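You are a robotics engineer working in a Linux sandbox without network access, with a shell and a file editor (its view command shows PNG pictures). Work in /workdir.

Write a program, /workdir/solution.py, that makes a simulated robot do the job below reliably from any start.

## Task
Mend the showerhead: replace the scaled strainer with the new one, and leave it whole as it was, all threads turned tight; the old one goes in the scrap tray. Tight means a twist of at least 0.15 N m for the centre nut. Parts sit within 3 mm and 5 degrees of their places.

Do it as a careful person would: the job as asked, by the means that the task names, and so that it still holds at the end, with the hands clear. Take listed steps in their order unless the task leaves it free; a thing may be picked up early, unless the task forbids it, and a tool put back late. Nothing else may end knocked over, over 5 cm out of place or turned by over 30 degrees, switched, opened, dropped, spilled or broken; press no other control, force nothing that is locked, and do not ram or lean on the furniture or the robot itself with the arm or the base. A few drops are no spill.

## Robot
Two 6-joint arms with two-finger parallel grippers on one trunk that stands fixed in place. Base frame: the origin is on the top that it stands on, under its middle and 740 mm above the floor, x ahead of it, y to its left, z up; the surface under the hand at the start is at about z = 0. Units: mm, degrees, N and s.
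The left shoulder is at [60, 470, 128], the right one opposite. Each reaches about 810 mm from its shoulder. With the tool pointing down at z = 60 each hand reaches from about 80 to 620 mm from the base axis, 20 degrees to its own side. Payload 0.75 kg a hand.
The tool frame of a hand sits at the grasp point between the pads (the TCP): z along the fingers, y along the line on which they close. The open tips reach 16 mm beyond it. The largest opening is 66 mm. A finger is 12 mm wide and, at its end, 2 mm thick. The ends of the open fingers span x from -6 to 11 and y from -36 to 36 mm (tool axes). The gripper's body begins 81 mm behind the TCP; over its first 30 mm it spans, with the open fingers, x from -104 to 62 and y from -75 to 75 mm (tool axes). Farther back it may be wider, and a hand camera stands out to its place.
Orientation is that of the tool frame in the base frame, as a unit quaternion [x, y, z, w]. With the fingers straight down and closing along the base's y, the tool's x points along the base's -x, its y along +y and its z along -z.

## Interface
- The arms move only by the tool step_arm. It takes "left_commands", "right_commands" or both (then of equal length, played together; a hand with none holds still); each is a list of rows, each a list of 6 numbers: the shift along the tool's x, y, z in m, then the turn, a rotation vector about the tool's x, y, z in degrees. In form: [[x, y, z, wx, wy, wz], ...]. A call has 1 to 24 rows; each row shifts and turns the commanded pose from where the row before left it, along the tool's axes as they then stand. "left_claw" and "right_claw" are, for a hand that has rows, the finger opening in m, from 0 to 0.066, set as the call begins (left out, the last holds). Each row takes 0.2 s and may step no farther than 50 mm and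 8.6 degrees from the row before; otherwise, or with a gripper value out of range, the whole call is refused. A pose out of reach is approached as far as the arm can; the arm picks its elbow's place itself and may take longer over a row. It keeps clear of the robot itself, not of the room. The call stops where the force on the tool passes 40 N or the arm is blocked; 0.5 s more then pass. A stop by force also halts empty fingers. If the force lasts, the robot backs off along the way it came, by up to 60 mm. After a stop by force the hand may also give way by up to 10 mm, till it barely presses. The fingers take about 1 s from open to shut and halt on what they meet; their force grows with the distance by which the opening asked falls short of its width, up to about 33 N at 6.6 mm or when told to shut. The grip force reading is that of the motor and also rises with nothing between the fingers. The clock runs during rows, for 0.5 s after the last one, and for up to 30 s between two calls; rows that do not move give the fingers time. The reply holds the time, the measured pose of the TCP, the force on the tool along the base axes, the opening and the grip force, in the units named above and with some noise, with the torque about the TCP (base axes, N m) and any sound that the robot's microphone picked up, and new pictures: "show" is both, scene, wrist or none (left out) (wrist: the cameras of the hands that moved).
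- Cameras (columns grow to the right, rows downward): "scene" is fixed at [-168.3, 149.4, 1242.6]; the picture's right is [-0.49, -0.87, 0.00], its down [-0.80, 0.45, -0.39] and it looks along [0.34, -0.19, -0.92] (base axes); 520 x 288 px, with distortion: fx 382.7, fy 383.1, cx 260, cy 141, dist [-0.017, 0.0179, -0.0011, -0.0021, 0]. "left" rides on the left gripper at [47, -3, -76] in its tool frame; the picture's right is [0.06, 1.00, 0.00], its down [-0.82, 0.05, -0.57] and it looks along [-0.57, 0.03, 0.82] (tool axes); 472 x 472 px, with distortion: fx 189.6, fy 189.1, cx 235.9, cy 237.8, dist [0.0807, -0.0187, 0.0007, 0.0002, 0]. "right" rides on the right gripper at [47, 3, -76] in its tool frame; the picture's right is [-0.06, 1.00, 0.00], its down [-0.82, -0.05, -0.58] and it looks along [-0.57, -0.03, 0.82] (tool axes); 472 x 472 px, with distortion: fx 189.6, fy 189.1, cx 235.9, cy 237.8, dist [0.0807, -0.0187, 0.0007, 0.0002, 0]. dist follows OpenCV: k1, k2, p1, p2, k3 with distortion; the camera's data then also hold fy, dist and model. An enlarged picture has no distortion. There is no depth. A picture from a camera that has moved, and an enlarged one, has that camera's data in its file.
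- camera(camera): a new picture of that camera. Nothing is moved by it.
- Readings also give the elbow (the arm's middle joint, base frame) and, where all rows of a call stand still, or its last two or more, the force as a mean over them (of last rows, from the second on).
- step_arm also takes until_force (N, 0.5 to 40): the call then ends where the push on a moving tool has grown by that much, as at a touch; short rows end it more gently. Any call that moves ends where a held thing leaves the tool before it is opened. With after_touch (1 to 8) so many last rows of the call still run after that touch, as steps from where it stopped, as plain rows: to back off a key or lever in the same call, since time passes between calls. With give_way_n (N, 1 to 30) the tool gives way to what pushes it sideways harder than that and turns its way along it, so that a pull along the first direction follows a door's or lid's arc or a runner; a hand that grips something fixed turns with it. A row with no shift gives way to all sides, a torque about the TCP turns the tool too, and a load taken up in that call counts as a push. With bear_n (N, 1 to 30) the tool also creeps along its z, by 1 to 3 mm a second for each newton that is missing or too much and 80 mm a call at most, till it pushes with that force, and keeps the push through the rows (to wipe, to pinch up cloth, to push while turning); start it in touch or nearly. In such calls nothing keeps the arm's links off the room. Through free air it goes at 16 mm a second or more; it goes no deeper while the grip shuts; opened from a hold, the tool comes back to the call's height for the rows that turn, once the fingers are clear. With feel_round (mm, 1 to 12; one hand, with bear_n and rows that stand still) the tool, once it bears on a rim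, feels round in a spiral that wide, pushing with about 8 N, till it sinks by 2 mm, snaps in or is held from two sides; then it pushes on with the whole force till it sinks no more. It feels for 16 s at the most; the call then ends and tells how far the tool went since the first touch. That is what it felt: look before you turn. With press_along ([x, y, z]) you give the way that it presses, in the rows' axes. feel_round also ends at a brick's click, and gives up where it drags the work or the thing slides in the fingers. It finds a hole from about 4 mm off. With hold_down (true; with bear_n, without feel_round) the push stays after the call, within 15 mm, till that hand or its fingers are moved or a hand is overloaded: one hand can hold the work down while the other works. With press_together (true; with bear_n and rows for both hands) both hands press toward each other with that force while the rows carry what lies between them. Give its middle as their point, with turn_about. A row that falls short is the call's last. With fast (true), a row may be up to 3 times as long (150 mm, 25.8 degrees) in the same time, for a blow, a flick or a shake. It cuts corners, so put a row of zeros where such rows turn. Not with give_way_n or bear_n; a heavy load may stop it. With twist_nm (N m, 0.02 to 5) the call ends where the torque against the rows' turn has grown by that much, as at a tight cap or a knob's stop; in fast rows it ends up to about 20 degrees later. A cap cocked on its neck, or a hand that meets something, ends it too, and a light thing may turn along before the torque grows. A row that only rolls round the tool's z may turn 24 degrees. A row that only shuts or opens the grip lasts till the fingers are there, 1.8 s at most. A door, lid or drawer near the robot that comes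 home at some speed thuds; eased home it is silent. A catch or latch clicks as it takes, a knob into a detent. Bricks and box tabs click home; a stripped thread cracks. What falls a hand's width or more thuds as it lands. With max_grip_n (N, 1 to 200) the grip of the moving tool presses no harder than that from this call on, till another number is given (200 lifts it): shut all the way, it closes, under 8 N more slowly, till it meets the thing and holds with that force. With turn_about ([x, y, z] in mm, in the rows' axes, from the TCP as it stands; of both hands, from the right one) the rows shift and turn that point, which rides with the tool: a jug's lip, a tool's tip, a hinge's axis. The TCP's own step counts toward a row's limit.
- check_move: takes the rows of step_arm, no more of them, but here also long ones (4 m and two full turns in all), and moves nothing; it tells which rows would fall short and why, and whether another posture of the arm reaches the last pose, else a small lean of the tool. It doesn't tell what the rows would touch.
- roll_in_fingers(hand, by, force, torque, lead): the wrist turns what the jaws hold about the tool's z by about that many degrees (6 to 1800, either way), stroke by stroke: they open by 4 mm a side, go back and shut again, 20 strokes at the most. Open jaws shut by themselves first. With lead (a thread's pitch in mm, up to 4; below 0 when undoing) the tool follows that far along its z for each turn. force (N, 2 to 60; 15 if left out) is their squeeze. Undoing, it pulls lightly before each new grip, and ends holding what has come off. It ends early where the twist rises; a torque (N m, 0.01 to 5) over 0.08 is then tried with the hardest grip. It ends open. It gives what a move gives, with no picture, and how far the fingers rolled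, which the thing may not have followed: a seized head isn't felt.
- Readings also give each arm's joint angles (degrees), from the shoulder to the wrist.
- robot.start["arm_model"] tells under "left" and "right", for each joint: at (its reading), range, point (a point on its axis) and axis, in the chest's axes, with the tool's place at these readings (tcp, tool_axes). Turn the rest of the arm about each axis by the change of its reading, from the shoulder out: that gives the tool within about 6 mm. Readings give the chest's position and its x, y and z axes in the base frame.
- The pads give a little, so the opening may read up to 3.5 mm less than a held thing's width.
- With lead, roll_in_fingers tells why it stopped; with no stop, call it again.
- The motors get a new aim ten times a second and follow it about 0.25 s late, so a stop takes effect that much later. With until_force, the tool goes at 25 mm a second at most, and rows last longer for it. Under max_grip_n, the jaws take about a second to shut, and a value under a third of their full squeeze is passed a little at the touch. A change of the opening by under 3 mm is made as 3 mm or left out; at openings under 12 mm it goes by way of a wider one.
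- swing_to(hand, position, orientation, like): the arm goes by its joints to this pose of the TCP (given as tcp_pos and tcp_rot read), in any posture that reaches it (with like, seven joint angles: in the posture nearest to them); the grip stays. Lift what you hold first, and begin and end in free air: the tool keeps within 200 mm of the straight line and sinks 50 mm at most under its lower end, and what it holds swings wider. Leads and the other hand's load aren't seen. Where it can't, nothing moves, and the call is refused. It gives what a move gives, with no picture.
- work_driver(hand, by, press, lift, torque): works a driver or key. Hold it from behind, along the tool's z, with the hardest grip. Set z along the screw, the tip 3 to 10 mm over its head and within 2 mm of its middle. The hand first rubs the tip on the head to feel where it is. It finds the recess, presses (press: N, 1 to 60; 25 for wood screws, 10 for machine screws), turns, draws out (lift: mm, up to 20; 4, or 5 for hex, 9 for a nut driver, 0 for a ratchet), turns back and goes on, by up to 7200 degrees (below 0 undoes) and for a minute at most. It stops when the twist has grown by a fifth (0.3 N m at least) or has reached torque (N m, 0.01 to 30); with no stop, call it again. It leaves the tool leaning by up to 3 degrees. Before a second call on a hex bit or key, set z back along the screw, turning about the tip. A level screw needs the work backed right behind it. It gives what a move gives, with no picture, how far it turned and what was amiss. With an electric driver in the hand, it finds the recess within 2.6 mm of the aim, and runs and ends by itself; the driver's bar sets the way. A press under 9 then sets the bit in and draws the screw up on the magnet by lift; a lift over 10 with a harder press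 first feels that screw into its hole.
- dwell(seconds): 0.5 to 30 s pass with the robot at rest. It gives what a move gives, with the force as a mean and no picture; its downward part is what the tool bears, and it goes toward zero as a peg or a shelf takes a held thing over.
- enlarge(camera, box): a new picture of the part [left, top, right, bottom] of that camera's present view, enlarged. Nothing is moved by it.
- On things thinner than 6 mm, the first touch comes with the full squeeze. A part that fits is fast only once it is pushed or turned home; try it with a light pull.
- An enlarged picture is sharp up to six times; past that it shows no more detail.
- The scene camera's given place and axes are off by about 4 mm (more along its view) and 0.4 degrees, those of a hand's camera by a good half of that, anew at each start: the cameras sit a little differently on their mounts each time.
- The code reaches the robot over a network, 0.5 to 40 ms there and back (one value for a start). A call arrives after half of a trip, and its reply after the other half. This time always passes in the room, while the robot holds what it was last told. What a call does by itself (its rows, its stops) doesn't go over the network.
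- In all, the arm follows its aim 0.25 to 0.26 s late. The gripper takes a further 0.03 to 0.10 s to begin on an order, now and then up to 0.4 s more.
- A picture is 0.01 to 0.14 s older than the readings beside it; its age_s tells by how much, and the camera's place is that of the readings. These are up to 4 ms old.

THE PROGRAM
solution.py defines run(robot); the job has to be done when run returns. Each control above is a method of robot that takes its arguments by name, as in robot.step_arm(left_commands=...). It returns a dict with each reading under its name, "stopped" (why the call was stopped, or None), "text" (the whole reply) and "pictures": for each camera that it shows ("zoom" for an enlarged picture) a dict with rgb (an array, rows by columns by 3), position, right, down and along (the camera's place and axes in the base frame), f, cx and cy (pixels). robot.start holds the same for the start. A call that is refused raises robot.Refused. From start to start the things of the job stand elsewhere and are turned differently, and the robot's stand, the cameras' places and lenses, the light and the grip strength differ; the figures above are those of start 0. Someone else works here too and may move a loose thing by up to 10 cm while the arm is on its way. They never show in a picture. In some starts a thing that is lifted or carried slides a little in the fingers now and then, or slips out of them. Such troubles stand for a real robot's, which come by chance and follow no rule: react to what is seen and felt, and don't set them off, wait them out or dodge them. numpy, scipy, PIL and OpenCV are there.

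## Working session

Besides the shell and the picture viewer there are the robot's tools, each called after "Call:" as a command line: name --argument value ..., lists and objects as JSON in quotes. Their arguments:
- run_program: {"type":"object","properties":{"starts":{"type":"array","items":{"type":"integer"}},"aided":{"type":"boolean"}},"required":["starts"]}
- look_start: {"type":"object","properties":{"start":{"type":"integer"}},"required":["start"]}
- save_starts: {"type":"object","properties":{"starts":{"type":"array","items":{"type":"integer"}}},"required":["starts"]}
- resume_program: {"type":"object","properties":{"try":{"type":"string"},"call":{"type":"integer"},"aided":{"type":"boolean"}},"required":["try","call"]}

Start 0 reads:
time: 0.0
left_tcp_pos: [337.7, 108.6, 247.6]
left_tcp_rot: [0.001, 1.0, 0.005, -0.003]
left_force: [0.9, 0.2, -0.9]
left_ft_torque: [-0.01, -0.01, 0.03]
left_finger_gap: 66.0
left_finger_force: 0.0
left_joint angles: [52.5, 21.3, 0.0, 56.8, 0.0, 102.6, 52.3]
left_elbow: [160.0, 339.0, 386.2]
right_tcp_pos: [300.5, -187.6, 277.1]
right_tcp_rot: [-0.001, 1.0, -0.004, -0.003]
right_force: [0.5, 0.8, -0.8]
right_ft_torque: [-0.02, 0.0, 0.01]
right_finger_gap: 66.0
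right_finger_force: 0.1
right_joint angles: [49.5, 3.5, 0.0, 76.4, 0.1, 100.7, 49.4]
right_elbow: [110.1, -410.9, 424.0]
chest position: [0.0, -0.1, 128.2]
chest axes: [[1.0, 0.0, 0.0], [0.0, 1.0, 0.0], [0.0, 0.0, 1.0]]
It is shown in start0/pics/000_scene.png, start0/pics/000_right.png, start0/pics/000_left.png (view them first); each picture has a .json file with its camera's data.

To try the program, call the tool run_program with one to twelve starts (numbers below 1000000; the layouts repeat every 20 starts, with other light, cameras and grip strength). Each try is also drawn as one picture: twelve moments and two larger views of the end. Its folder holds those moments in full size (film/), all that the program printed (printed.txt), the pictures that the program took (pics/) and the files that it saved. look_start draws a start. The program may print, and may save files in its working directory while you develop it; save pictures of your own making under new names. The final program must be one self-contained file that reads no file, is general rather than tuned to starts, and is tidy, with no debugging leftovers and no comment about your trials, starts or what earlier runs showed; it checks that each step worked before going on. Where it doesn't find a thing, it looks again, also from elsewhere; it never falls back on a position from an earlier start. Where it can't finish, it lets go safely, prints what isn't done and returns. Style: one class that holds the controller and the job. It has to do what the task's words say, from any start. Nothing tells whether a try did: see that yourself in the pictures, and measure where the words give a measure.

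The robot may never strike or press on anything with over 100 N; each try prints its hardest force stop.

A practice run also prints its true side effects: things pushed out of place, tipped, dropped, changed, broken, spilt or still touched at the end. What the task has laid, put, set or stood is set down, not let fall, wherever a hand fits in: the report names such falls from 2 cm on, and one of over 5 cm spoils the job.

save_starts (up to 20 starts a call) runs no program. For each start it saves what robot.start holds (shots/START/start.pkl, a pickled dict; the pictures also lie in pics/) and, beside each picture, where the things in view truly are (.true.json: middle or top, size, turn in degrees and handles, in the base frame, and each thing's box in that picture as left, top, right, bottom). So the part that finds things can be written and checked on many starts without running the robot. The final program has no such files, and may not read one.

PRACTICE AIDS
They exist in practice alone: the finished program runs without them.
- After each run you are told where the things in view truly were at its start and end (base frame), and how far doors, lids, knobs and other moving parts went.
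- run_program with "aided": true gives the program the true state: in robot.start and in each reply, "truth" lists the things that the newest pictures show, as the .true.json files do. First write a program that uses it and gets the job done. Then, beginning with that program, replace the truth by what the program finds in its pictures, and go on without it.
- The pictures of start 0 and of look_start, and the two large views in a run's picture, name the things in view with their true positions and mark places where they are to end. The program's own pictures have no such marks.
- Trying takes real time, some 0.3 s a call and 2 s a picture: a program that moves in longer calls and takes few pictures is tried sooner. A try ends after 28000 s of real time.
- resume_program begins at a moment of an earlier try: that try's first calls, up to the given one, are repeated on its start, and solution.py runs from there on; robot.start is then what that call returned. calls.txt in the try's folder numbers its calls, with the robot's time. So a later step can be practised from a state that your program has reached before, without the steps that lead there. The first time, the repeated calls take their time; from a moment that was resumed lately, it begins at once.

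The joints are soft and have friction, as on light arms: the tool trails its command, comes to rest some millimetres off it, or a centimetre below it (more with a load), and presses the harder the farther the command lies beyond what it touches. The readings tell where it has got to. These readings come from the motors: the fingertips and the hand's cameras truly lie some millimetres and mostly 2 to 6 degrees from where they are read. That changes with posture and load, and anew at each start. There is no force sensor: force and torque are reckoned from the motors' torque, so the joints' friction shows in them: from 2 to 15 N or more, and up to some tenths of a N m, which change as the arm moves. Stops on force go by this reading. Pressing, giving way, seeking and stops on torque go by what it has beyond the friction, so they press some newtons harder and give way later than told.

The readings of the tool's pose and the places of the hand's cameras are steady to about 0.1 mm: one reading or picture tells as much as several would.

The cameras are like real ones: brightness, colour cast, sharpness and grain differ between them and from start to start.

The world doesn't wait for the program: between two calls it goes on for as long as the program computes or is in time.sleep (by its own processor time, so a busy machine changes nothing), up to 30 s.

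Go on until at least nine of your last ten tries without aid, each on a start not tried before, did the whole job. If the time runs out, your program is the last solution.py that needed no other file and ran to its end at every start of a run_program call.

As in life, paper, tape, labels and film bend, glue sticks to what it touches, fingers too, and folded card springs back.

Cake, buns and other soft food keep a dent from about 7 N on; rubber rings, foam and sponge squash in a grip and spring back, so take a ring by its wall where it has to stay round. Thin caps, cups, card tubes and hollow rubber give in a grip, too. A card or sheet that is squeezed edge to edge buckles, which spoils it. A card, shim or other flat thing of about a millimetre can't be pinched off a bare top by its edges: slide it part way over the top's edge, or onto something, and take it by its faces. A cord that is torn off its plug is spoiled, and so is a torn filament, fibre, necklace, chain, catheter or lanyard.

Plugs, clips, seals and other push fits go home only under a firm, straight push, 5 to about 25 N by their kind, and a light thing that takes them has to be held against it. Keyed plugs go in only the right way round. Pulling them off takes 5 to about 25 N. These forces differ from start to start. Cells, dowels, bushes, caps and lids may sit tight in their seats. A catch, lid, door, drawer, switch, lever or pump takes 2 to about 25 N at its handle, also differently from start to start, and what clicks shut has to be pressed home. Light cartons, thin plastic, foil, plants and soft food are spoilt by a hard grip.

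```bash
cd /workdir; ls -laR . | head -50; cat start0/pics/*.json
```

```text
.:
total 16
drwxr-xr-x  4 agent agent 4096 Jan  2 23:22 .
drwxr-xr-x 22 root  root  4096 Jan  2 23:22 ..
drwxr-xr-x  2 agent agent 4096 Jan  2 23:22 pics
drwxr-xr-x  3 agent agent 4096 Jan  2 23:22 start0

./pics:
total 8
drwxr-xr-x 2 agent agent 4096 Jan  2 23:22 .
drwxr-xr-x 4 agent agent 4096 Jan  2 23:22 ..

./start0:
total 12
drwxr-xr-x 3 agent agent 4096 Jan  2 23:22 .
drwxr-xr-x 4 agent agent 4096 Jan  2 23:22 ..
drwxr-xr-x 2 agent agent 4096 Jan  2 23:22 pics

./start0/pics:
total 876
drwxr-xr-x 2 agent agent   4096 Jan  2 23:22 .
drwxr-xr-x 3 agent agent   4096 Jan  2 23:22 ..
-rw-r--r-- 1 agent agent    271 Jan  1  1970 000_left.json
-rw-r--r-- 1 agent agent 292054 Jan  1  1970 000_left.png
-rw-r--r-- 1 agent agent    272 Jan  1  1970 000_right.json
-rw-r--r-- 1 agent agent 327754 Jan  1  1970 000_right.png
-rw-r--r-- 1 agent agent    276 Jan  1  1970 000_scene.json
-rw-r--r-- 1 agent agent 247635 Jan  1  1970 000_scene.png
{"position": [292.4, 104.1, 323.7], "right": [-0.058, 0.9982, 0.0081], "down": [0.8218, 0.0431, 0.5683], "along": [0.5669, 0.0396, -0.8228], "f": 189.6, "cx": 235.9, "cy": 237.8, "fy": 189.1, "dist": [0.0807, -0.0187, 0.0007, 0.0002, 0], "model": "radial", "age_s": 0.03}{"position": [253.0, -184.2, 352.3], "right": [0.0586, 0.9983, -0.01], "down": [0.821, -0.0426, 0.5692], "along": [0.5678, -0.0416, -0.8221], "f": 189.6, "cx": 235.9, "cy": 237.8, "fy": 189.1, "dist": [0.0807, -0.0187, 0.0007, 0.0002, 0], "model": "radial", "age_s": 0.02}{"position": [-168.3, 149.4, 1242.6], "right": [-0.4856, -0.8742, 0.0], "down": [-0.8037, 0.4464, -0.3933], "along": [0.3438, -0.191, -0.9194], "f": 382.7, "cx": 260.0, "cy": 141.0, "fy": 383.1, "dist": [-0.017, 0.0179, -0.0011, -0.0021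, 0], "model": "radial", "age_s": 0.047}
```

View /workdir/start0/pics/000_scene.png

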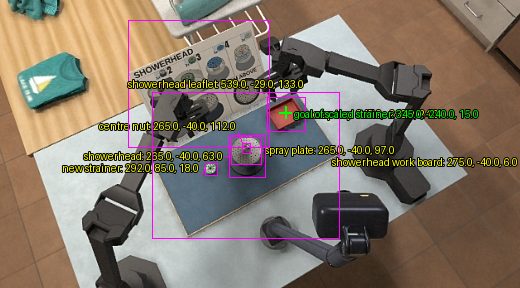

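View /workdir/start0/pics/000_right.png

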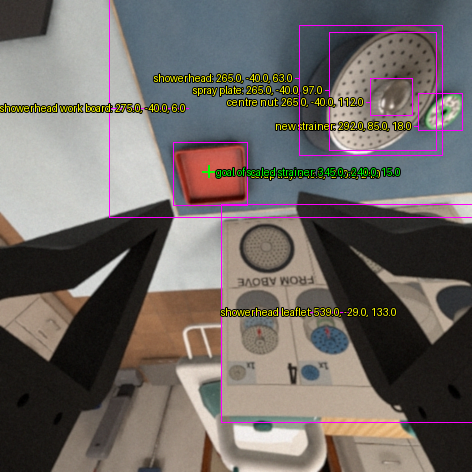

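View /workdir/start0/pics/000_left.png

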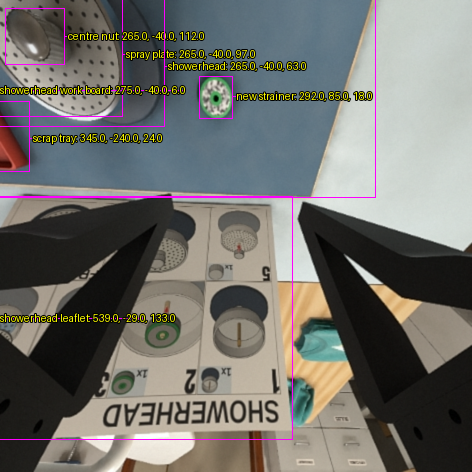

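Call:
save_starts --starts '[0,1,2,3,4,5,6,7,8,9,10,11,12,13,14,15,16,17,18,19]'

```text
shots/0: start.pkl, pics/000_scene.true.json, pics/000_right.true.json, pics/000_left.true.json
shots/1: start.pkl, pics/000_scene.true.json, pics/000_right.true.json, pics/000_left.true.json
shots/2: start.pkl, pics/000_scene.true.json, pics/000_right.true.json, pics/000_left.true.json
shots/3: start.pkl, pics/000_scene.true.json, pics/000_right.true.json, pics/000_left.true.json
shots/4: start.pkl, pics/000_scene.true.json, pics/000_right.true.json, pics/000_left.true.json
shots/5: start.pkl, pics/000_scene.true.json, pics/000_right.true.json, pics/000_left.true.json
shots/6: start.pkl, pics/000_scene.true.json, pics/000_right.true.json, pics/000_left.true.json
shots/7: start.pkl, pics/000_scene.true.json, pics/000_right.true.json, pics/000_left.true.json
shots/8: start.pkl, pics/000_scene.true.json, pics/000_right.true.json, pics/000_left.true.json
shots/9: start.pkl, pics/000_scene.true.json, pics/000_right.true.json, pics/000_left.true.json
shots/10: start.pkl, pics/000_scene.true.json, pics/000_right.true.json, pics/000_left.true.json
shots/11: start.pkl, pics/000_scene.true.json, pics/000_right.true.json, pics/000_left.true.json
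shots/12: start.pkl, pics/000_scene.true.json, pics/000_right.true.json, pics/000_left.true.json
shots/13: start.pkl, pics/000_scene.true.json, pics/000_right.true.json, pics/000_left.true.json
shots/14: start.pkl, pics/000_scene.true.json, pics/000_right.true.json, pics/000_left.true.json
shots/15: start.pkl, pics/000_scene.true.json, pics/000_right.true.json, pics/000_left.true.json
shots/16: start.pkl, pics/000_scene.true.json, pics/000_right.true.json, pics/000_left.true.json
shots/17: start.pkl, pics/000_scene.true.json, pics/000_right.true.json, pics/000_left.true.json
shots/18: start.pkl, pics/000_scene.true.json, pics/000_right.true.json, pics/000_left.true.json
shots/19: start.pkl, pics/000_scene.true.json, pics/000_right.true.json, pics/000_left.true.json
```

```bash
cd /workdir; ls -R shots | head -30; for f in shots/0/pics/*.true.json; do echo $f; cat $f; echo; done; nproc; free -g; python3 -c "import cv2,scipy,numpy,sys;print(cv2.__version__,scipy.__version__,numpy.__version__,sys.version)"; pip list 2>/dev/null
```

```text
shots:
0
1
10
11
12
13
14
15
16
17
18
19
2
3
4
5
6
7
8
9

shots/0:
pics
start.pkl

shots/0/pics:
000_left.json
000_left.png
000_left.true.json
shots/0/pics/000_left.true.json
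{"time_s": 0.0, "things": [{"name": "new strainer", "centre": [292.0, 85.0, 18.0], "size": [40.0, 38.0, 14.0], "yaw": 152.0, "tilt": 0, "foot_top_z": [11.0, 25.0], "box": [199, 76, 232, 118]}, {"name": "spray plate", "centre": [265.0, -40.0, 97.0], "size": [96.0, 93.0, 14.0], "yaw": -90.0, "tilt": 0, "foot_top_z": [90.0, 104.0], "box": [-5, -2, 122, 116]}, {"name": "centre nut", "centre": [265.0, -40.0, 112.0], "size": [27.0, 27.0, 17.0], "yaw": -90.0, "tilt": 0, "foot_top_z": [104.0, 121.0], "box": [5, 8, 64, 64]}, {"name": "scrap tray", "top": [345.0, -240.0, 15.0], "size": [100.0, 80.0], "yaw": -90.0}, {"name": "scrap tray", "centre": [345.0, -240.0, 24.0], "size": [110.0, 90.0, 25.0], "yaw": -90.0, "tilt": 0, "foot_top_z": [11.0, 36.0], "box": [-5, 101, 29, 171]}, {"name": "showerhead", "centre": [265.0, -40.0, 63.0], "size": [124.0, 124.0, 104.0], "yaw": -90.0, "tilt": 0, "foot_top_z": [11.0, 115.0], "box": [-5, -1, 164, 126]}, {"name": "showerhead leaflet", "centre": [539.0, -29.0, 133.0], "size": [420.0, 193.0, 265.0], "yaw": -90.0, "tilt": 0, "foot_top_z": [0.0, 265.0], "box": [-6, 196, 292, 439]}, {"name": "showerhead work board", "centre": [275.0, -40.0, 6.0], "size": [580.0, 300.0, 11.0], "yaw": -90.0, "tilt": 0, "foot_top_z": [0.0, 11.0], "box": [-4, -3, 375, 197]}]}
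shots/0/pics/000_right.true.json
{"time_s": 0.0, "things": [{"name": "new strainer", "centre": [292.0, 85.0, 18.0], "size": [40.0, 38.0, 14.0], "yaw": 152.0, "tilt": 0, "foot_top_z": [11.0, 25.0], "box": [418, 93, 462, 130]}, {"name": "spray plate", "centre": [265.0, -40.0, 97.0], "size": [96.0, 93.0, 14.0], "yaw": -90.0, "tilt": 0, "foot_top_z": [90.0, 104.0], "box": [329, 32, 436, 150]}, {"name": "centre nut", "centre": [265.0, -40.0, 112.0], "size": [27.0, 27.0, 17.0], "yaw": -90.0, "tilt": 0, "foot_top_z": [104.0, 121.0], "box": [370, 78, 412, 115]}, {"name": "scrap tray", "top": [345.0, -240.0, 15.0], "size": [100.0, 80.0], "yaw": -90.0}, {"name": "scrap tray", "centre": [345.0, -240.0, 24.0], "size": [110.0, 90.0, 25.0], "yaw": -90.0, "tilt": 0, "foot_top_z": [11.0, 36.0], "box": [173, 142, 247, 205]}, {"name": "showerhead", "centre": [265.0, -40.0, 63.0], "size": [124.0, 124.0, 104.0], "yaw": -90.0, "tilt": 0, "foot_top_z": [11.0, 115.0], "box": [299, 25, 442, 155]}, {"name": "showerhead leaflet", "centre": [539.0, -29.0, 133.0], "size": [420.0, 193.0, 265.0], "yaw": -90.0, "tilt": 0, "foot_top_z": [0.0, 265.0], "box": [221, 204, 478, 422]}, {"name": "showerhead work board", "centre": [275.0, -40.0, 6.0], "size": [580.0, 300.0, 11.0], "yaw": -90.0, "tilt": 0, "foot_top_z": [0.0, 11.0], "box": [109, -2, 476, 217]}]}
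shots/0/pics/000_scene.true.json
{"time_s": 0.0, "things": [{"name": "new strainer", "centre": [292.0, 85.0, 18.0], "size": [40.0, 38.0, 14.0], "yaw": 152.0, "tilt": 0, "foot_top_z": [11.0, 25.0], "box": [205, 163, 217, 175]}, {"name": "spray plate", "centre": [265.0, -40.0, 97.0], "size": [96.0, 93.0, 14.0], "yaw": -90.0, "tilt": 0, "foot_top_z": [90.0, 104.0], "box": [231, 137, 261, 164]}, {"name": "centre nut", "centre": [265.0, -40.0, 112.0], "size": [27.0, 27.0, 17.0], "yaw": -90.0, "tilt": 0, "foot_top_z": [104.0, 121.0], "box": [242, 143, 250, 153]}, {"name": "scrap tray", "top": [345.0, -240.0, 15.0], "size": [100.0, 80.0], "yaw": -90.0}, {"name": "scrap tray", "centre": [345.0, -240.0, 24.0], "size": [110.0, 90.0, 25.0], "yaw": -90.0, "tilt": 0, "foot_top_z": [11.0, 36.0], "box": [267, 97, 305, 131]}, {"name": "showerhead", "centre": [265.0, -40.0, 63.0], "size": [124.0, 124.0, 104.0], "yaw": -90.0, "tilt": 0, "foot_top_z": [11.0, 115.0], "box": [229, 135, 265, 177]}, {"name": "showerhead leaflet", "centre": [539.0, -29.0, 133.0], "size": [420.0, 193.0, 265.0], "yaw": -90.0, "tilt": 0, "foot_top_z": [0.0, 265.0], "box": [128, 20, 269, 147]}, {"name": "showerhead work board", "centre": [275.0, -40.0, 6.0], "size": [580.0, 300.0, 11.0], "yaw": -90.0, "tilt": 0, "foot_top_z": [0.0, 11.0], "box": [152, 92, 339, 238]}]}
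2
               total        used        free      shared  buff/cache   available
Mem:               3           0           3           0           0           3
Swap:              0           0           0
4.12.0 1.16.1 2.3.5 3.13.15 (main, Aug  5 2026, 12:25:43) [GCC 15.3.0]
```

```bash
cd /workdir; cat > tab.py <<'E'
import json,pickle,glob
for s in range(20):
    d={}
    for c in ['scene','left','right']:
        for t in json.load(open(f'shots/{s}/pics/000_{c}.true.json'))['things']:
            if 'centre' in t: d[t['name']]=t
    st=pickle.load(open(f'shots/{s}/start.pkl','rb'))
    print('---',s,st['left_tcp_pos'],st['right_tcp_pos'],st['pictures']['scene']['position'],st['chest position'])
    for k,t in d.items(): print('   ',k,t['centre'],t['size'],t['yaw'],t['foot_top_z'])
print(st.keys()); print(st['arm_model']); print(st['text']); print({k:v for k,v in st['pictures']['left'].items() if k!='rgb'})
E
python3 tab.py
python3 - <<'E'
import pickle,cv2,numpy as np
ims=[pickle.load(open(f'/workdir/shots/{s}/start.pkl','rb'))['pictures']['scene']['rgb'] for s in range(20)]
print([i.shape for i in ims])
for k in range(2):
    rows=[np.hstack(ims[k*10+i*3:k*10+i*3+3]) for i in range(3)]
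    cv2.imwrite(f'/workdir/pics/sc{k}.png',np.vstack(rows)[:,:,::-1])
E
```

```text
--- 0 [337.7, 108.6, 247.6] [300.5, -187.6, 277.1] [-168.3  149.4 1242.6] [0.0, -0.1, 128.2]
    new strainer [292.0, 85.0, 18.0] [40.0, 38.0, 14.0] 152.0 [11.0, 25.0]
    spray plate [265.0, -40.0, 97.0] [96.0, 93.0, 14.0] -90.0 [90.0, 104.0]
    centre nut [265.0, -40.0, 112.0] [27.0, 27.0, 17.0] -90.0 [104.0, 121.0]
    scrap tray [345.0, -240.0, 24.0] [110.0, 90.0, 25.0] -90.0 [11.0, 36.0]
    showerhead [265.0, -40.0, 63.0] [124.0, 124.0, 104.0] -90.0 [11.0, 115.0]
    showerhead leaflet [539.0, -29.0, 133.0] [420.0, 193.0, 265.0] -90.0 [0.0, 265.0]
    showerhead work board [275.0, -40.0, 6.0] [580.0, 300.0, 11.0] -90.0 [0.0, 11.0]
--- 1 [327.8, 135.1, 248.2] [338.9, -102.0, 246.7] [ 89.6 -86.4 935. ] [0.0, 0.1, 128.0]
    new strainer [344.0, 207.0, 18.0] [40.0, 38.0, 14.0] -54.0 [11.0, 25.0]
    spray plate [315.0, 10.0, 97.0] [96.0, 93.0, 14.0] -90.0 [90.0, 104.0]
    centre nut [315.0, 10.0, 112.0] [27.0, 27.0, 17.0] -90.0 [104.0, 121.0]
    showerhead [315.0, 10.0, 63.0] [124.0, 124.0, 104.0] -90.0 [11.0, 115.0]
    scrap tray [395.0, -190.0, 24.0] [110.0, 90.0, 25.0] -90.0 [11.0, 36.0]
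    showerhead work board [325.0, 10.0, 6.0] [580.0, 300.0, 11.0] -90.0 [0.0, 11.0]
    showerhead leaflet [599.0, -3.0, 133.0] [420.0, 193.0, 265.0] -89.0 [0.0, 265.0]
--- 2 [338.0, 107.2, 247.0] [305.7, -179.3, 288.5] [-201.5  486.   594.2] [0.1, 0.0, 128.0]
    new strainer [344.0, 132.0, 18.0] [40.0, 38.0, 14.0] -56.0 [11.0, 25.0]
    spray plate [265.0, -40.0, 97.0] [96.0, 93.0, 14.0] -90.0 [90.0, 104.0]
    centre nut [265.0, -40.0, 112.0] [27.0, 27.0, 17.0] -90.0 [104.0, 121.0]
    showerhead [265.0, -40.0, 63.0] [124.0, 124.0, 104.0] -90.0 [11.0, 115.0]
    showerhead leaflet [547.0, 11.0, 133.0] [420.0, 193.0, 265.0] -92.0 [0.0, 265.0]
    scrap tray [345.0, -240.0, 24.0] [110.0, 90.0, 25.0] -90.0 [11.0, 36.0]
    showerhead work board [275.0, -40.0, 6.0] [580.0, 300.0, 11.0] -90.0 [0.0, 11.0]
--- 3 [350.3, 55.0, 246.8] [309.9, -172.7, 247.8] [ 119.5 -294.7  927.8] [-0.1, -0.0, 127.9]
    new strainer [321.0, 81.0, 18.0] [40.0, 38.0, 14.0] 136.0 [11.0, 25.0]
    spray plate [315.0, -40.0, 97.0] [96.0, 93.0, 14.0] -90.0 [90.0, 104.0]
    centre nut [315.0, -40.0, 112.0] [27.0, 27.0, 17.0] -90.0 [104.0, 121.0]
    showerhead [315.0, -40.0, 63.0] [124.0, 124.0, 104.0] -90.0 [11.0, 115.0]
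    scrap tray [395.0, -240.0, 24.0] [110.0, 90.0, 25.0] -90.0 [11.0, 36.0]
    showerhead work board [325.0, -40.0, 6.0] [580.0, 300.0, 11.0] -90.0 [0.0, 11.0]
    showerhead leaflet [600.0, -71.0, 133.0] [420.0, 193.0, 265.0] -91.0 [0.0, 265.0]
--- 4 [336.2, 112.5, 247.3] [314.3, -163.1, 248.3] [ 48.  842.4 747.1] [0.0, 0.2, 128.0]
    new strainer [485.0, -4.0, 18.0] [40.0, 38.0, 14.0] -71.0 [11.0, 25.0]
    spray plate [365.0, -40.0, 97.0] [96.0, 93.0, 14.0] -90.0 [90.0, 104.0]
    centre nut [365.0, -40.0, 112.0] [27.0, 27.0, 17.0] -90.0 [104.0, 121.0]
    showerhead [365.0, -40.0, 63.0] [124.0, 124.0, 104.0] -90.0 [11.0, 115.0]
    scrap tray [445.0, -240.0, 24.0] [110.0, 90.0, 25.0] -90.0 [11.0, 36.0]
    showerhead work board [375.0, -40.0, 6.0] [580.0, 300.0, 11.0] -90.0 [0.0, 11.0]
    showerhead leaflet [647.0, -69.0, 133.0] [420.0, 193.0, 265.0] -89.0 [0.0, 265.0]
--- 5 [288.4, 34.4, 246.5] [353.0, -224.8, 248.1] [-143.2 -787.3  973.5] [-0.0, 0.1, 128.1]
    new strainer [346.0, 156.0, 18.0] [40.0, 38.0, 14.0] -145.0 [11.0, 25.0]
    spray plate [315.0, -90.0, 97.0] [96.0, 93.0, 14.0] -90.0 [90.0, 104.0]
    centre nut [315.0, -90.0, 112.0] [27.0, 27.0, 17.0] -90.0 [104.0, 121.0]
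    showerhead [315.0, -90.0, 63.0] [124.0, 124.0, 104.0] -90.0 [11.0, 115.0]
    scrap tray [395.0, -290.0, 24.0] [110.0, 90.0, 25.0] -90.0 [11.0, 36.0]
    showerhead work board [325.0, -90.0, 6.0] [580.0, 300.0, 11.0] -90.0 [0.0, 11.0]
    showerhead leaflet [597.0, -85.0, 133.0] [420.0, 193.0, 265.0] -91.0 [0.0, 265.0]
--- 6 [338.9, 104.1, 246.8] [307.6, -175.3, 247.5] [-252.8  422.6  666.3] [0.1, 0.0, 128.0]
    new strainer [384.0, 199.0, 18.0] [40.0, 38.0, 14.0] -81.0 [11.0, 25.0]
    spray plate [265.0, -40.0, 97.0] [96.0, 93.0, 14.0] -90.0 [90.0, 104.0]
    centre nut [265.0, -40.0, 112.0] [27.0, 27.0, 17.0] -90.0 [104.0, 121.0]
    scrap tray [345.0, -240.0, 24.0] [110.0, 90.0, 25.0] -90.0 [11.0, 36.0]
    showerhead [265.0, -40.0, 63.0] [124.0, 124.0, 104.0] -90.0 [11.0, 115.0]
    showerhead work board [275.0, -40.0, 6.0] [580.0, 300.0, 11.0] -90.0 [0.0, 11.0]
    showerhead leaflet [540.0, -56.0, 133.0] [420.0, 193.0, 265.0] -89.0 [0.0, 265.0]
--- 7 [270.3, 104.8, 288.4] [312.7, -165.2, 248.5] [ 146.2 -306.6  923. ] [-0.1, -0.2, 127.9]
    new strainer [344.0, 105.0, 18.0] [40.0, 38.0, 14.0] -176.0 [11.0, 25.0]
    spray plate [365.0, 10.0, 97.0] [96.0, 93.0, 14.0] -90.0 [90.0, 104.0]
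    centre nut [365.0, 10.0, 112.0] [27.0, 27.0, 17.0] -90.0 [104.0, 121.0]
    scrap tray [445.0, -190.0, 24.0] [110.0, 90.0, 25.0] -90.0 [11.0, 36.0]
    showerhead [365.0, 10.0, 63.0] [124.0, 124.0, 104.0] -90.0 [11.0, 115.0]
    showerhead work board [375.0, 10.0, 6.0] [580.0, 300.0, 11.0] -90.0 [0.0, 11.0]
    showerhead leaflet [641.0, -10.0, 133.0] [420.0, 193.0, 265.0] -89.0 [0.0, 265.0]
--- 8 [305.6, 179.8, 282.2] [275.6, -90.8, 275.0] [ 38.2 191.1 978.8] [-0.0, -0.1, 128.1]
    new strainer [460.0, 299.0, 18.0] [40.0, 38.0, 14.0] -125.0 [11.0, 25.0]
    spray plate [365.0, 10.0, 97.0] [96.0, 93.0, 14.0] -90.0 [90.0, 104.0]
    centre nut [365.0, 10.0, 112.0] [27.0, 27.0, 17.0] -90.0 [104.0, 121.0]
    showerhead [365.0, 10.0, 63.0] [124.0, 124.0, 104.0] -90.0 [11.0, 115.0]
    showerhead work board [375.0, 10.0, 6.0] [580.0, 300.0, 11.0] -90.0 [0.0, 11.0]
    scrap tray [445.0, -190.0, 24.0] [110.0, 90.0, 25.0] -90.0 [11.0, 36.0]
    showerhead leaflet [655.0, -93.0, 133.0] [420.0, 193.0, 265.0] -90.0 [0.0, 265.0]
--- 9 [319.6, 315.0, 327.3] [290.6, -12.2, 249.9] [-89.1 230.8 950.8] [0.0, -0.0, 128.1]
    new strainer [293.0, 343.0, 18.0] [40.0, 38.0, 14.0] -33.0 [11.0, 25.0]
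    spray plate [215.0, 60.0, 97.0] [96.0, 93.0, 14.0] -90.0 [90.0, 104.0]
    centre nut [215.0, 60.0, 112.0] [27.0, 27.0, 17.0] -90.0 [104.0, 121.0]
    showerhead [215.0, 60.0, 63.0] [124.0, 124.0, 104.0] -90.0 [11.0, 115.0]
    showerhead work board [225.0, 60.0, 6.0] [580.0, 300.0, 11.0] -90.0 [0.0, 11.0]
    scrap tray [295.0, -140.0, 24.0] [110.0, 90.0, 25.0] -90.0 [11.0, 36.0]
    showerhead leaflet [503.0, 139.0, 133.0] [420.0, 193.0, 265.0] -91.0 [0.0, 265.0]
--- 10 [378.7, 288.0, 248.5] [348.5, -67.4, 246.2] [ 31.7 746.4 403. ] [0.1, 0.0, 128.0]
    new strainer [413.0, 215.0, 18.0] [40.0, 38.0, 14.0] 99.0 [11.0, 25.0]
    spray plate [315.0, 60.0, 97.0] [96.0, 93.0, 14.0] -90.0 [90.0, 104.0]
    centre nut [315.0, 60.0, 112.0] [27.0, 27.0, 17.0] -90.0 [104.0, 121.0]
    showerhead [315.0, 60.0, 63.0] [124.0, 124.0, 104.0] -90.0 [11.0, 115.0]
    scrap tray [395.0, -140.0, 24.0] [110.0, 90.0, 25.0] -90.0 [11.0, 36.0]
    showerhead work board [325.0, 60.0, 6.0] [580.0, 300.0, 11.0] -90.0 [0.0, 11.0]
    showerhead leaflet [587.0, 42.0, 133.0] [420.0, 193.0, 265.0] -90.0 [0.0, 265.0]
--- 11 [272.2, 101.3, 293.1] [334.7, -116.0, 247.8] [120.  -46.7 947.7] [-0.0, -0.1, 128.0]
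    new strainer [422.0, 123.0, 18.0] [40.0, 38.0, 14.0] 82.0 [11.0, 25.0]
    spray plate [315.0, 10.0, 97.0] [96.0, 93.0, 14.0] -90.0 [90.0, 104.0]
    centre nut [315.0, 10.0, 112.0] [27.0, 27.0, 17.0] -90.0 [104.0, 121.0]
    scrap tray [395.0, -190.0, 24.0] [110.0, 90.0, 25.0] -90.0 [11.0, 36.0]
    showerhead [315.0, 10.0, 63.0] [124.0, 124.0, 104.0] -90.0 [11.0, 115.0]
    showerhead work board [325.0, 10.0, 6.0] [580.0, 300.0, 11.0] -90.0 [0.0, 11.0]
    showerhead leaflet [598.0, -29.0, 133.0] [420.0, 193.0, 265.0] -89.0 [0.0, 265.0]
--- 12 [316.2, 161.0, 292.1] [329.5, -130.4, 247.8] [8.000e-01 1.125e+02 9.810e+02] [0.1, 0.1, 128.0]
    new strainer [255.0, 116.0, 18.0] [40.0, 38.0, 14.0] 151.0 [11.0, 25.0]
    spray plate [315.0, 10.0, 97.0] [96.0, 93.0, 14.0] -90.0 [90.0, 104.0]
    centre nut [315.0, 10.0, 112.0] [27.0, 27.0, 17.0] -90.0 [104.0, 121.0]
    scrap tray [395.0, -190.0, 24.0] [110.0, 90.0, 25.0] -90.0 [11.0, 36.0]
    showerhead [315.0, 10.0, 63.0] [124.0, 124.0, 104.0] -90.0 [11.0, 115.0]
    showerhead work board [325.0, 10.0, 6.0] [580.0, 300.0, 11.0] -90.0 [0.0, 11.0]
    showerhead leaflet [591.0, 88.0, 133.0] [420.0, 193.0, 265.0] -89.0 [0.0, 265.0]
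--- 13 [319.6, 270.9, 290.9] [342.9, -88.8, 245.8] [ 75.9 -23.  947.3] [0.1, -0.1, 127.9]
    new strainer [440.0, 136.0, 18.0] [40.0, 38.0, 14.0] -94.0 [11.0, 25.0]
    spray plate [315.0, 110.0, 97.0] [96.0, 93.0, 14.0] -90.0 [90.0, 104.0]
    centre nut [315.0, 110.0, 112.0] [27.0, 27.0, 17.0] -90.0 [104.0, 121.0]
    scrap tray [395.0, -90.0, 24.0] [110.0, 90.0, 25.0] -90.0 [11.0, 36.0]
    showerhead [315.0, 110.0, 63.0] [124.0, 124.0, 104.0] -90.0 [11.0, 115.0]
    showerhead work board [325.0, 110.0, 6.0] [580.0, 300.0, 11.0] -90.0 [0.0, 11.0]
    showerhead leaflet [594.0, 113.0, 133.0] [420.0, 193.0, 265.0] -89.0 [0.0, 265.0]
--- 14 [349.2, 231.6, 248.8] [347.4, -72.6, 246.7] [ 74.9  33.9 950. ] [-0.1, -0.1, 128.1]
    new strainer [492.0, 150.0, 18.0] [40.0, 38.0, 14.0] -160.0 [11.0, 25.0]
    spray plate [365.0, 110.0, 97.0] [96.0, 93.0, 14.0] -90.0 [90.0, 104.0]
    centre nut [365.0, 110.0, 112.0] [27.0, 27.0, 17.0] -90.0 [104.0, 121.0]
    showerhead [365.0, 110.0, 63.0] [124.0, 124.0, 104.0] -90.0 [11.0, 115.0]
    scrap tray [445.0, -90.0, 24.0] [110.0, 90.0, 25.0] -90.0 [11.0, 36.0]
    showerhead work board [375.0, 110.0, 6.0] [580.0, 300.0, 11.0] -90.0 [0.0, 11.0]
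    showerhead leaflet [647.0, 122.0, 133.0] [420.0, 193.0, 265.0] -91.0 [0.0, 265.0]
--- 15 [273.9, 97.7, 294.3] [311.5, -169.1, 247.7] [ -44.9  213.6 1250.2] [0.1, -0.1, 128.0]
    new strainer [398.0, 227.0, 18.0] [40.0, 38.0, 14.0] -11.0 [11.0, 25.0]
    spray plate [365.0, -40.0, 97.0] [96.0, 93.0, 14.0] -90.0 [90.0, 104.0]
    centre nut [365.0, -40.0, 112.0] [27.0, 27.0, 17.0] -90.0 [104.0, 121.0]
    showerhead [365.0, -40.0, 63.0] [124.0, 124.0, 104.0] -90.0 [11.0, 115.0]
    scrap tray [445.0, -240.0, 24.0] [110.0, 90.0, 25.0] -90.0 [11.0, 36.0]
    showerhead work board [375.0, -40.0, 6.0] [580.0, 300.0, 11.0] -90.0 [0.0, 11.0]
    showerhead leaflet [647.0, 19.0, 133.0] [420.0, 193.0, 265.0] -91.0 [0.0, 265.0]
--- 16 [289.0, 28.3, 246.7] [330.6, -256.6, 248.8] [146.4  35.3 953.1] [0.0, 0.0, 127.9]
    new strainer [383.0, 141.0, 18.0] [40.0, 38.0, 14.0] 106.0 [11.0, 25.0]
    spray plate [365.0, -90.0, 97.0] [96.0, 93.0, 14.0] -90.0 [90.0, 104.0]
    centre nut [365.0, -90.0, 112.0] [27.0, 27.0, 17.0] -90.0 [104.0, 121.0]
    showerhead [365.0, -90.0, 63.0] [124.0, 124.0, 104.0] -90.0 [11.0, 115.0]
    scrap tray [445.0, -290.0, 24.0] [110.0, 90.0, 25.0] -90.0 [11.0, 36.0]
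    showerhead work board [375.0, -90.0, 6.0] [580.0, 300.0, 11.0] -90.0 [0.0, 11.0]
    showerhead leaflet [644.0, -128.0, 133.0] [420.0, 193.0, 265.0] -88.0 [0.0, 265.0]
--- 17 [299.3, 190.0, 290.2] [287.2, -43.3, 275.3] [159.6  82.9 991.3] [-0.0, -0.1, 128.1]
    new strainer [308.0, 227.0, 18.0] [40.0, 38.0, 14.0] -94.0 [11.0, 25.0]
    spray plate [365.0, 110.0, 97.0] [96.0, 93.0, 14.0] -90.0 [90.0, 104.0]
    centre nut [365.0, 110.0, 112.0] [27.0, 27.0, 17.0] -90.0 [104.0, 121.0]
    showerhead [365.0, 110.0, 63.0] [124.0, 124.0, 104.0] -90.0 [11.0, 115.0]
    scrap tray [445.0, -90.0, 24.0] [110.0, 90.0, 25.0] -90.0 [11.0, 36.0]
    showerhead work board [375.0, 110.0, 6.0] [580.0, 300.0, 11.0] -90.0 [0.0, 11.0]
    showerhead leaflet [650.0, 104.0, 133.0] [420.0, 193.0, 265.0] -89.0 [0.0, 265.0]
--- 18 [386.4, 302.6, 249.0] [288.9, -28.4, 246.6] [-252.7 -473.3  598.7] [-0.1, 0.1, 128.0]
    new strainer [417.0, 332.0, 18.0] [40.0, 38.0, 14.0] 38.0 [11.0, 25.0]
    spray plate [265.0, 60.0, 97.0] [96.0, 93.0, 14.0] -90.0 [90.0, 104.0]
    centre nut [265.0, 60.0, 112.0] [27.0, 27.0, 17.0] -90.0 [104.0, 121.0]
    showerhead [265.0, 60.0, 63.0] [124.0, 124.0, 104.0] -90.0 [11.0, 115.0]
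    showerhead work board [275.0, 60.0, 6.0] [580.0, 300.0, 11.0] -90.0 [0.0, 11.0]
    scrap tray [345.0, -140.0, 24.0] [110.0, 90.0, 25.0] -90.0 [11.0, 36.0]
    showerhead leaflet [549.0, 77.0, 133.0] [420.0, 193.0, 265.0] -89.0 [0.0, 265.0]
--- 19 [281.8, 69.7, 269.7] [308.4, -174.1, 247.4] [186.5 611.7 592.6] [0.1, -0.3, 128.0]
    new strainer [378.0, 190.0, 18.0] [40.0, 38.0, 14.0] 93.0 [11.0, 25.0]
    spray plate [365.0, -40.0, 97.0] [96.0, 93.0, 14.0] -90.0 [90.0, 104.0]
    centre nut [365.0, -40.0, 112.0] [27.0, 27.0, 17.0] -90.0 [104.0, 121.0]
    showerhead [365.0, -40.0, 63.0] [124.0, 124.0, 104.0] -90.0 [11.0, 115.0]
    scrap tray [445.0, -240.0, 24.0] [110.0, 90.0, 25.0] -90.0 [11.0, 36.0]
    showerhead work board [375.0, -40.0, 6.0] [580.0, 300.0, 11.0] -90.0 [0.0, 11.0]
    showerhead leaflet [645.0, -40.0, 133.0] [420.0, 193.0, 265.0] -90.0 [0.0, 265.0]
dict_keys(['stopped', 'text', 'time', 'left_tcp_pos', 'left_tcp_rot', 'left_force', 'left_ft_torque', 'left_finger_gap', 'left_finger_force', 'left_joint angles', 'left_elbow', 'right_tcp_pos', 'right_tcp_rot', 'right_force', 'right_ft_torque', 'right_finger_gap', 'right_finger_force', 'right_joint angles', 'right_elbow', 'chest position', 'chest axes', 'pictures', 'arm_model'])
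{'left': {'at': [61.0, 23.5, 0.01, 49.04, 0.02, 108.29, 60.99], 'range': [[-175.0, 175.0], [-104.0, 70.0], [0.0, 0.0], [2.0, 178.0], [-175.0, 175.0], [-105.0, 126.0], [-175.0, 175.0]], 'point': [[60.0, 470.0, -48.0], [60.0, 470.0, 0.0], [60.0, 470.0, 0.0], [144.5, 317.6, 251.4], [237.0, 150.7, 311.4], [283.2, 67.3, 341.4], [282.4, 68.6, 236.7]], 'axis': [[0.0, 0.0, -1.0], [0.8747, 0.4847, 0.0], [0.0, 0.0, 0.0], [0.8747, 0.4847, 0.0], [-0.4624, 0.8344, -0.3], [0.8747, 0.4846, -0.0004], [0.0074, -0.0125, 0.9999]], 'slides': [False, False, False, False, False, False, False], 'tcp': [281.8, 69.8, 141.7], 'tool_axes': [[-1.0, -0.0004, 0.0066], [-0.0003, 0.9999, 0.0125], [-0.0066, 0.0125, -0.9999]]}, 'right': {'at': [49.97, 5.98, 0.0, 78.87, 0.04, 96.01, 49.86], 'range': [[-175.0, 175.0], [-104.0, 70.0], [0.0, 0.0], [2.0, 178.0], [-175.0, 175.0], [-105.0, 126.0], [-175.0, 175.0]], 'point': [[60.0, -470.0, -48.0], [60.0, -470.0, 0.0], [60.0, -470.0, 0.0], [118.2, -400.7, 292.2], [246.3, -248.2, 310.2], [310.4, -171.9, 319.1], [309.3, -173.1, 214.4]], 'axis': [[0.0, 0.0, 1.0], [-0.7657, 0.6432, 0.0], [0.0, 0.0, 0.0], [-0.7657, 0.6432, 0.0], [0.6406, 0.7626, 0.0898], [-0.7657, 0.6432, 0.0007], [-0.0101, -0.011, -0.9999]], 'slides': [False, False, False, False, False, False, False], 'tcp': [308.4, -174.1, 119.4], 'tool_axes': [[-1.0, -0.0011, 0.0094], [-0.0012, 0.9999, -0.011], [-0.0093, -0.011, -0.9999]]}}
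time: 0.0
left_tcp_pos: [281.8, 69.7, 269.7]
left_tcp_rot: [0.0, 1.0, 0.006, -0.004]
left_force: [0.3, -0.3, -0.1]
left_ft_torque: [0.02, 0.03, -0.02]
left_finger_gap: 66.1
left_finger_force: 0.1
left_joint angles: [61.0, 23.5, 0.0, 49.0, 0.0, 108.3, 61.0]
left_elbow: [144.1, 318.0, 379.0]
right_tcp_pos: [308.4, -174.1, 247.4]
right_tcp_rot: [-0.001, 1.0, -0.005, -0.004]
right_force: [0.1, 0.1, -0.2]
right_ft_torque: [0.0, 0.02, -0.03]
right_finger_gap: 66.1
right_finger_force: 0.0
right_joint angles: [50.0, 6.0, 0.0, 78.9, 0.0, 96.0, 49.9]
right_elbow: [118.0, -401.1, 419.8]
chest position: [0.1, -0.3, 128.0]
chest axes: [[1.0, 0.0, 0.0], [0.0, 1.0, 0.0], [0.0, 0.0, 1.0]]
{'position': array([236.3,  65.1, 345.6]), 'right': array([-0.0598,  0.9981,  0.0134]), 'down': array([0.8206, 0.0416, 0.5701]), 'along': array([ 0.5684,  0.0451, -0.8215]), 'f': 189.6, 'cx': 235.9, 'cy': 237.8, 'fy': 189.1, 'dist': array([ 0.0807, -0.0187,  0.0007,  0.0002,  0.    ]), 'model': 'radial', 'age_s': 0.024}
[(288, 520, 3), (288, 520, 3), (288, 520, 3), (288, 520, 3), (288, 520, 3), (288, 520, 3), (288, 520, 3), (288, 520, 3), (288, 520, 3), (288, 520, 3), (288, 520, 3), (288, 520, 3), (288, 520, 3), (288, 520, 3), (288, 520, 3), (288, 520, 3), (288, 520, 3), (288, 520, 3), (288, 520, 3), (288, 520, 3)]
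```

View /workdir/pics/sc0.png

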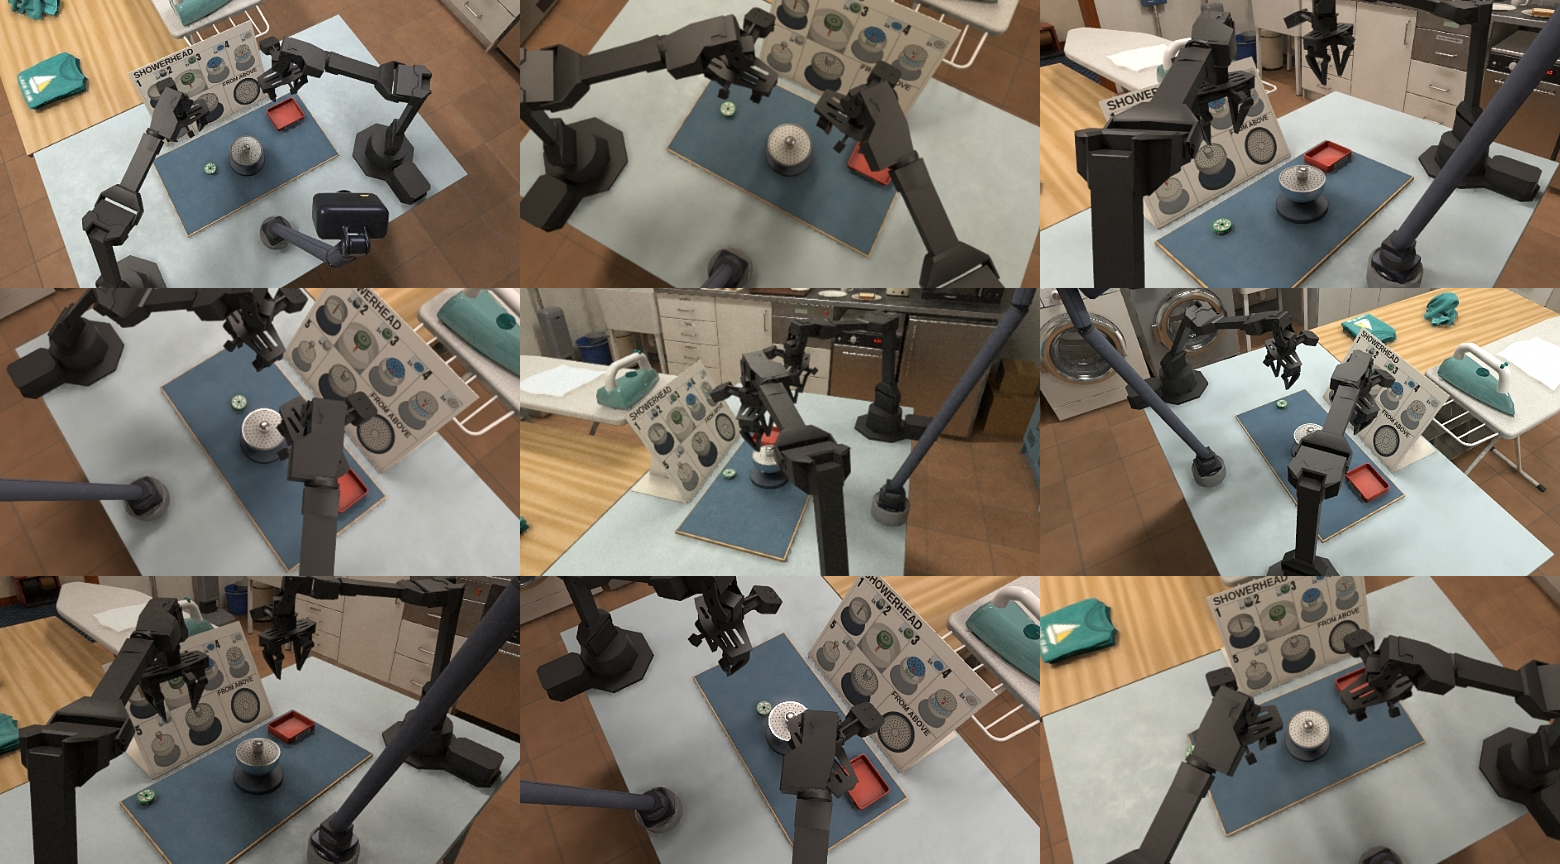

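```bash
cd /workdir; cat > solution.py <<'E'
import numpy as np, cv2, pickle
from scipy.spatial.transform import Rotation as R
def run(robot):
    st=robot.start
    def mv(hand,p,rot=None,**k):
        nonlocal st
        p0=np.array(st[hand+'_tcp_pos']); r0=R.from_quat(st[hand+'_tcp_rot'])
        r1=r0 if rot is None else rot
        dv=(r0.inv()*r1).as_rotvec(degrees=True)
        n=int(max(np.linalg.norm(np.array(p)-p0)/30,np.linalg.norm(dv)/8,1))+1
        rows=[];r=r0
        for i in range(n):
            rows.append(list(r.inv().apply((np.array(p)-p0)/n)/1000)+list(dv/n)); r=r*R.from_rotvec(dv/n,degrees=True)
        st=robot.step_arm(**{hand+'_commands':rows},**k); print(st['text']); return st
    mv('left',[250,330,300])
    D=R.from_quat([0,1,0,0])
    mv('right',[300,-40,280],R.from_euler('y',-25,degrees=True)*D,show='both')
    r=robot.enlarge(camera='scene',box=[120,10,280,150])
    r=robot.enlarge(camera='right',box=[60,100,410,450])
    print({k:v for k,v in r['pictures']['zoom'].items() if k!='rgb'},r['pictures']['zoom']['rgb'].shape, r['text'])
    mv('right',[330,-40,260],R.from_euler('y',-60,degrees=True)*D,show='wrist')
    r=robot.enlarge(camera='right',box=[60,0,260,200])
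    r=robot.enlarge(camera='right',box=[220,0,420,200])
    mv('right',[265,-40,190],D,show='wrist')
    r=robot.enlarge(camera='right',box=[136,0,336,200])
    r=robot.enlarge(camera='scene',box=[200,120,280,200])
    print(r.get('truth'))
E
```

```text
(no output)
```

Call:
run_program --starts '[0]' --aided true

```text
start 0: the program ran to its end; ended at 8 s after 10 calls; force stops 0; side effects: none; picture: runs/002_start0/film.png
truly, at the start (base frame, mm): new strainer middle [292.0, 85.0, 18.0], turned 152.0 degrees; spray plate middle [265.0, -40.0, 97.0], turned -90.0 degrees; centre nut middle [265.0, -40.0, 112.0], turned -90.0 degrees; scrap tray top [345.0, -240.0, 15.0], turned -90.0 degrees; scrap tray middle [345.0, -240.0, 24.0], turned -90.0 degrees; showerhead middle [265.0, -40.0, 63.0], turned -90.0 degrees; showerhead leaflet middle [539.0, -29.0, 133.0], turned -90.0 degrees; showerhead work board middle [275.0, -40.0, 6.0], turned -90.0 degrees
truly, at the end (base frame, mm): new strainer middle [292.0, 85.0, 18.0], turned 152.0 degrees; spray plate middle [265.0, -40.0, 97.0], turned -90.0 degrees; centre nut middle [265.0, -40.0, 112.0], turned -90.0 degrees; showerhead middle [265.0, -40.0, 63.0], turned -90.0 degrees; showerhead work board middle [275.0, -40.0, 6.0], turned -90.0 degrees; scrap tray middle [345.0, -240.0, 24.0], turned -90.0 degrees; showerhead leaflet middle [539.0, -29.0, 133.0], turned -90.0 degrees
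own
time: 5.4
left_tcp_pos: [251.8, 329.8, 299.8]
left_tcp_rot: [0.001, 1.0, 0.004, -0.005]
left_force: [7.9, -5.4, 5.2]
left_ft_torque: [-0.1, -0.32, 0.06]
left_finger_gap: 66.0
left_finger_force: 0.0
left_joint angles: [36.1, -21.0, 0.0, 97.5, 0.1, 104.2, 36.0]
left_elbow: [18.1, 500.9, 429.0]
right_tcp_pos: [333.2, -31.2, 246.9]
right_tcp_rot: [-0.002, 0.867, -0.01, 0.498]
right_force: [2.8, 13.2, 1.6]
right_ft_torque: [-0.14, 0.1, -0.21]
right_finger_gap: 66.0
right_finger_force: 0.0
right_joint angles: [77.1, 19.5, 0.0, 78.7, -60.6, 75.7, 89.9]
right_elbow: [95.0, -317.9, 391.1]
right joints allow a turn about the tool's z of: [80.0, -260.0]
chest position: [0.0, -0.1, 128.2]
chest axes: [[1.0, 0.0, 0.0], [0.0, 1.0, 0.0], [0.0, 0.0, 1.0]]
time: 7.5
left_tcp_pos: [251.8, 329.8, 299.8]
left_tcp_rot: [0.001, 1.0, 0.004, -0.005]
left_force: [7.8, -5.3, 6.3]
left_ft_torque: [-0.11, -0.27, 0.03]
left_finger_gap: 66.0
left_finger_force: 0.0
left_joint angles: [36.1, -21.0, 0.0, 97.5, 0.1, 104.2, 36.0]
left_elbow: [18.1, 500.9, 429.0]
right_tcp_pos: [263.7, -41.7, 200.1]
right_tcp_rot: [-0.001, 1.0, 0.012, 0.013]
right_force: [-6.1, -13.2, -5.0]
right_ft_torque: [0.2, -0.16, 0.0]
right_finger_gap: 66.0
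right_finger_force: 0.0
right_joint angles: [64.9, 22.1, 0.0, 64.7, -0.7, 91.2, 64.7]
right_elbow: [131.0, -318.1, 383.0]
right joints allow a turn about the tool's z of: [110.0, -240.0]
chest position: [0.0, -0.1, 128.2]
chest axes: [[1.0, 0.0, 0.0], [0.0, 1.0, 0.0], [0.0, 0.0, 1.0]]
[{'name': 'new strainer', 'centre': [292.0, 85.0, 18.0], 'size': [40.0, 38.0, 14.0], 'yaw': 152.0, 'tilt': 0, 'foot_top_z': [11.0, 25.0]}, {'name': 'spray plate', 'centre': [265.0, -40.0, 97.0], 'size': [96.0, 93.0, 14.0], 'yaw': -90.0, 'tilt': 0, 'foot_top_z': [90.0, 104.0]}, {'name': 'centre nut', 'centre': [265.0, -40.0, 112.0], 'size': [27.0, 27.0, 17.0], 'yaw': -90.0, 'tilt': 0, 'foot_top_z': [104.0, 121.0]}, {'name': 'showerhead', 'centre': [265.0, -40.0, 63.0], 'size': [124.0, 124.0, 104.0], 'yaw': -90.0, 'tilt': 0, 'foot_top_z': [11.0, 115.0]}, {'name': 'showerhead work board', 'centre': [275.0, -40.0, 6.0], 'size': [580.0, 300.0, 11.0], 'yaw': -90.0, 'tilt': 0, 'foot_top_z': [0.0, 11.0]}, {'name': 'scrap tray', 'centre': [345.0, -240.0, 24.0], 'size': [110.0, 90.0, 25.0], 'yaw': -90.0, 'tilt': 0, 'foot_top_z': [11.0, 36.0]}, {'name': 'showerhead leaflet', 'centre': [539.0, -29.0, 133.0], 'size': [420.0, 193.0, 265.0], 'yaw': -90.0, 'tilt': 0, 'foot_top_z': [0.0, 265.0]}]
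```

```bash
cd /workdir; ls -R runs/002_start0; cat runs/002_start0/calls.txt; grep -n "position'" runs/002_start0/printed.txt; python3 -c "
import glob,cv2
for f in sorted(glob.glob('runs/002_start0/pics/*.png')): print(f,cv2.imread(f).shape)"
```

```text
runs/002_start0:
calls.txt
film
film.png
pics
printed.txt
solution.py

runs/002_start0/film:
00_0s.png
01_0s.png
02_0s.png
03_4s.png
04_4s.png
05_4s.png
06_4s.png
07_4s.png
08_4s.png
09_8s.png
10_8s.png
11_8s.png

runs/002_start0/pics:
000_left.json
000_left.png
000_right.json
000_right.png
000_scene.json
000_scene.png
002_right.json
002_right.png
002_scene.json
002_scene.png
003_zoom.json
003_zoom.png
004_zoom.json
004_zoom.png
005_right.json
005_right.png
006_zoom.json
006_zoom.png
007_zoom.json
007_zoom.png
008_right.json
008_right.png
009_zoom.json
009_zoom.png
010_zoom.json
010_zoom.png
1 2.3 s step_arm
2 3.8 s step_arm
3 3.9 s enlarge
4 3.9 s enlarge
5 5.4 s step_arm
6 5.4 s enlarge
7 5.4 s enlarge
8 7.5 s step_arm
9 7.5 s enlarge
10 7.5 s enlarge
41:{'position': array([223.9, -42.5, 332.2]), 'right': array([0.0529, 0.9985, 0.0159]), 'down': array([ 0.5018, -0.0403,  0.8641]), 'along': array([ 0.8634, -0.0378, -0.5031]), 'f': 268.9, 'cx': 237.1, 'cy': 189.4, 'age_s': 0.024} (472, 472, 3) 1.42 times; it has an f, cx and cy of its own
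runs/002_start0/pics/000_left.png (472, 472, 3)
runs/002_start0/pics/000_right.png (472, 472, 3)
runs/002_start0/pics/000_scene.png (288, 520, 3)
runs/002_start0/pics/002_right.png (472, 472, 3)
runs/002_start0/pics/002_scene.png (288, 520, 3)
runs/002_start0/pics/003_zoom.png (289, 520, 3)
runs/002_start0/pics/004_zoom.png (472, 472, 3)
runs/002_start0/pics/005_right.png (472, 472, 3)
runs/002_start0/pics/006_zoom.png (472, 472, 3)
runs/002_start0/pics/007_zoom.png (472, 472, 3)
runs/002_start0/pics/008_right.png (472, 472, 3)
runs/002_start0/pics/009_zoom.png (472, 472, 3)
runs/002_start0/pics/010_zoom.png (289, 520, 3)
```

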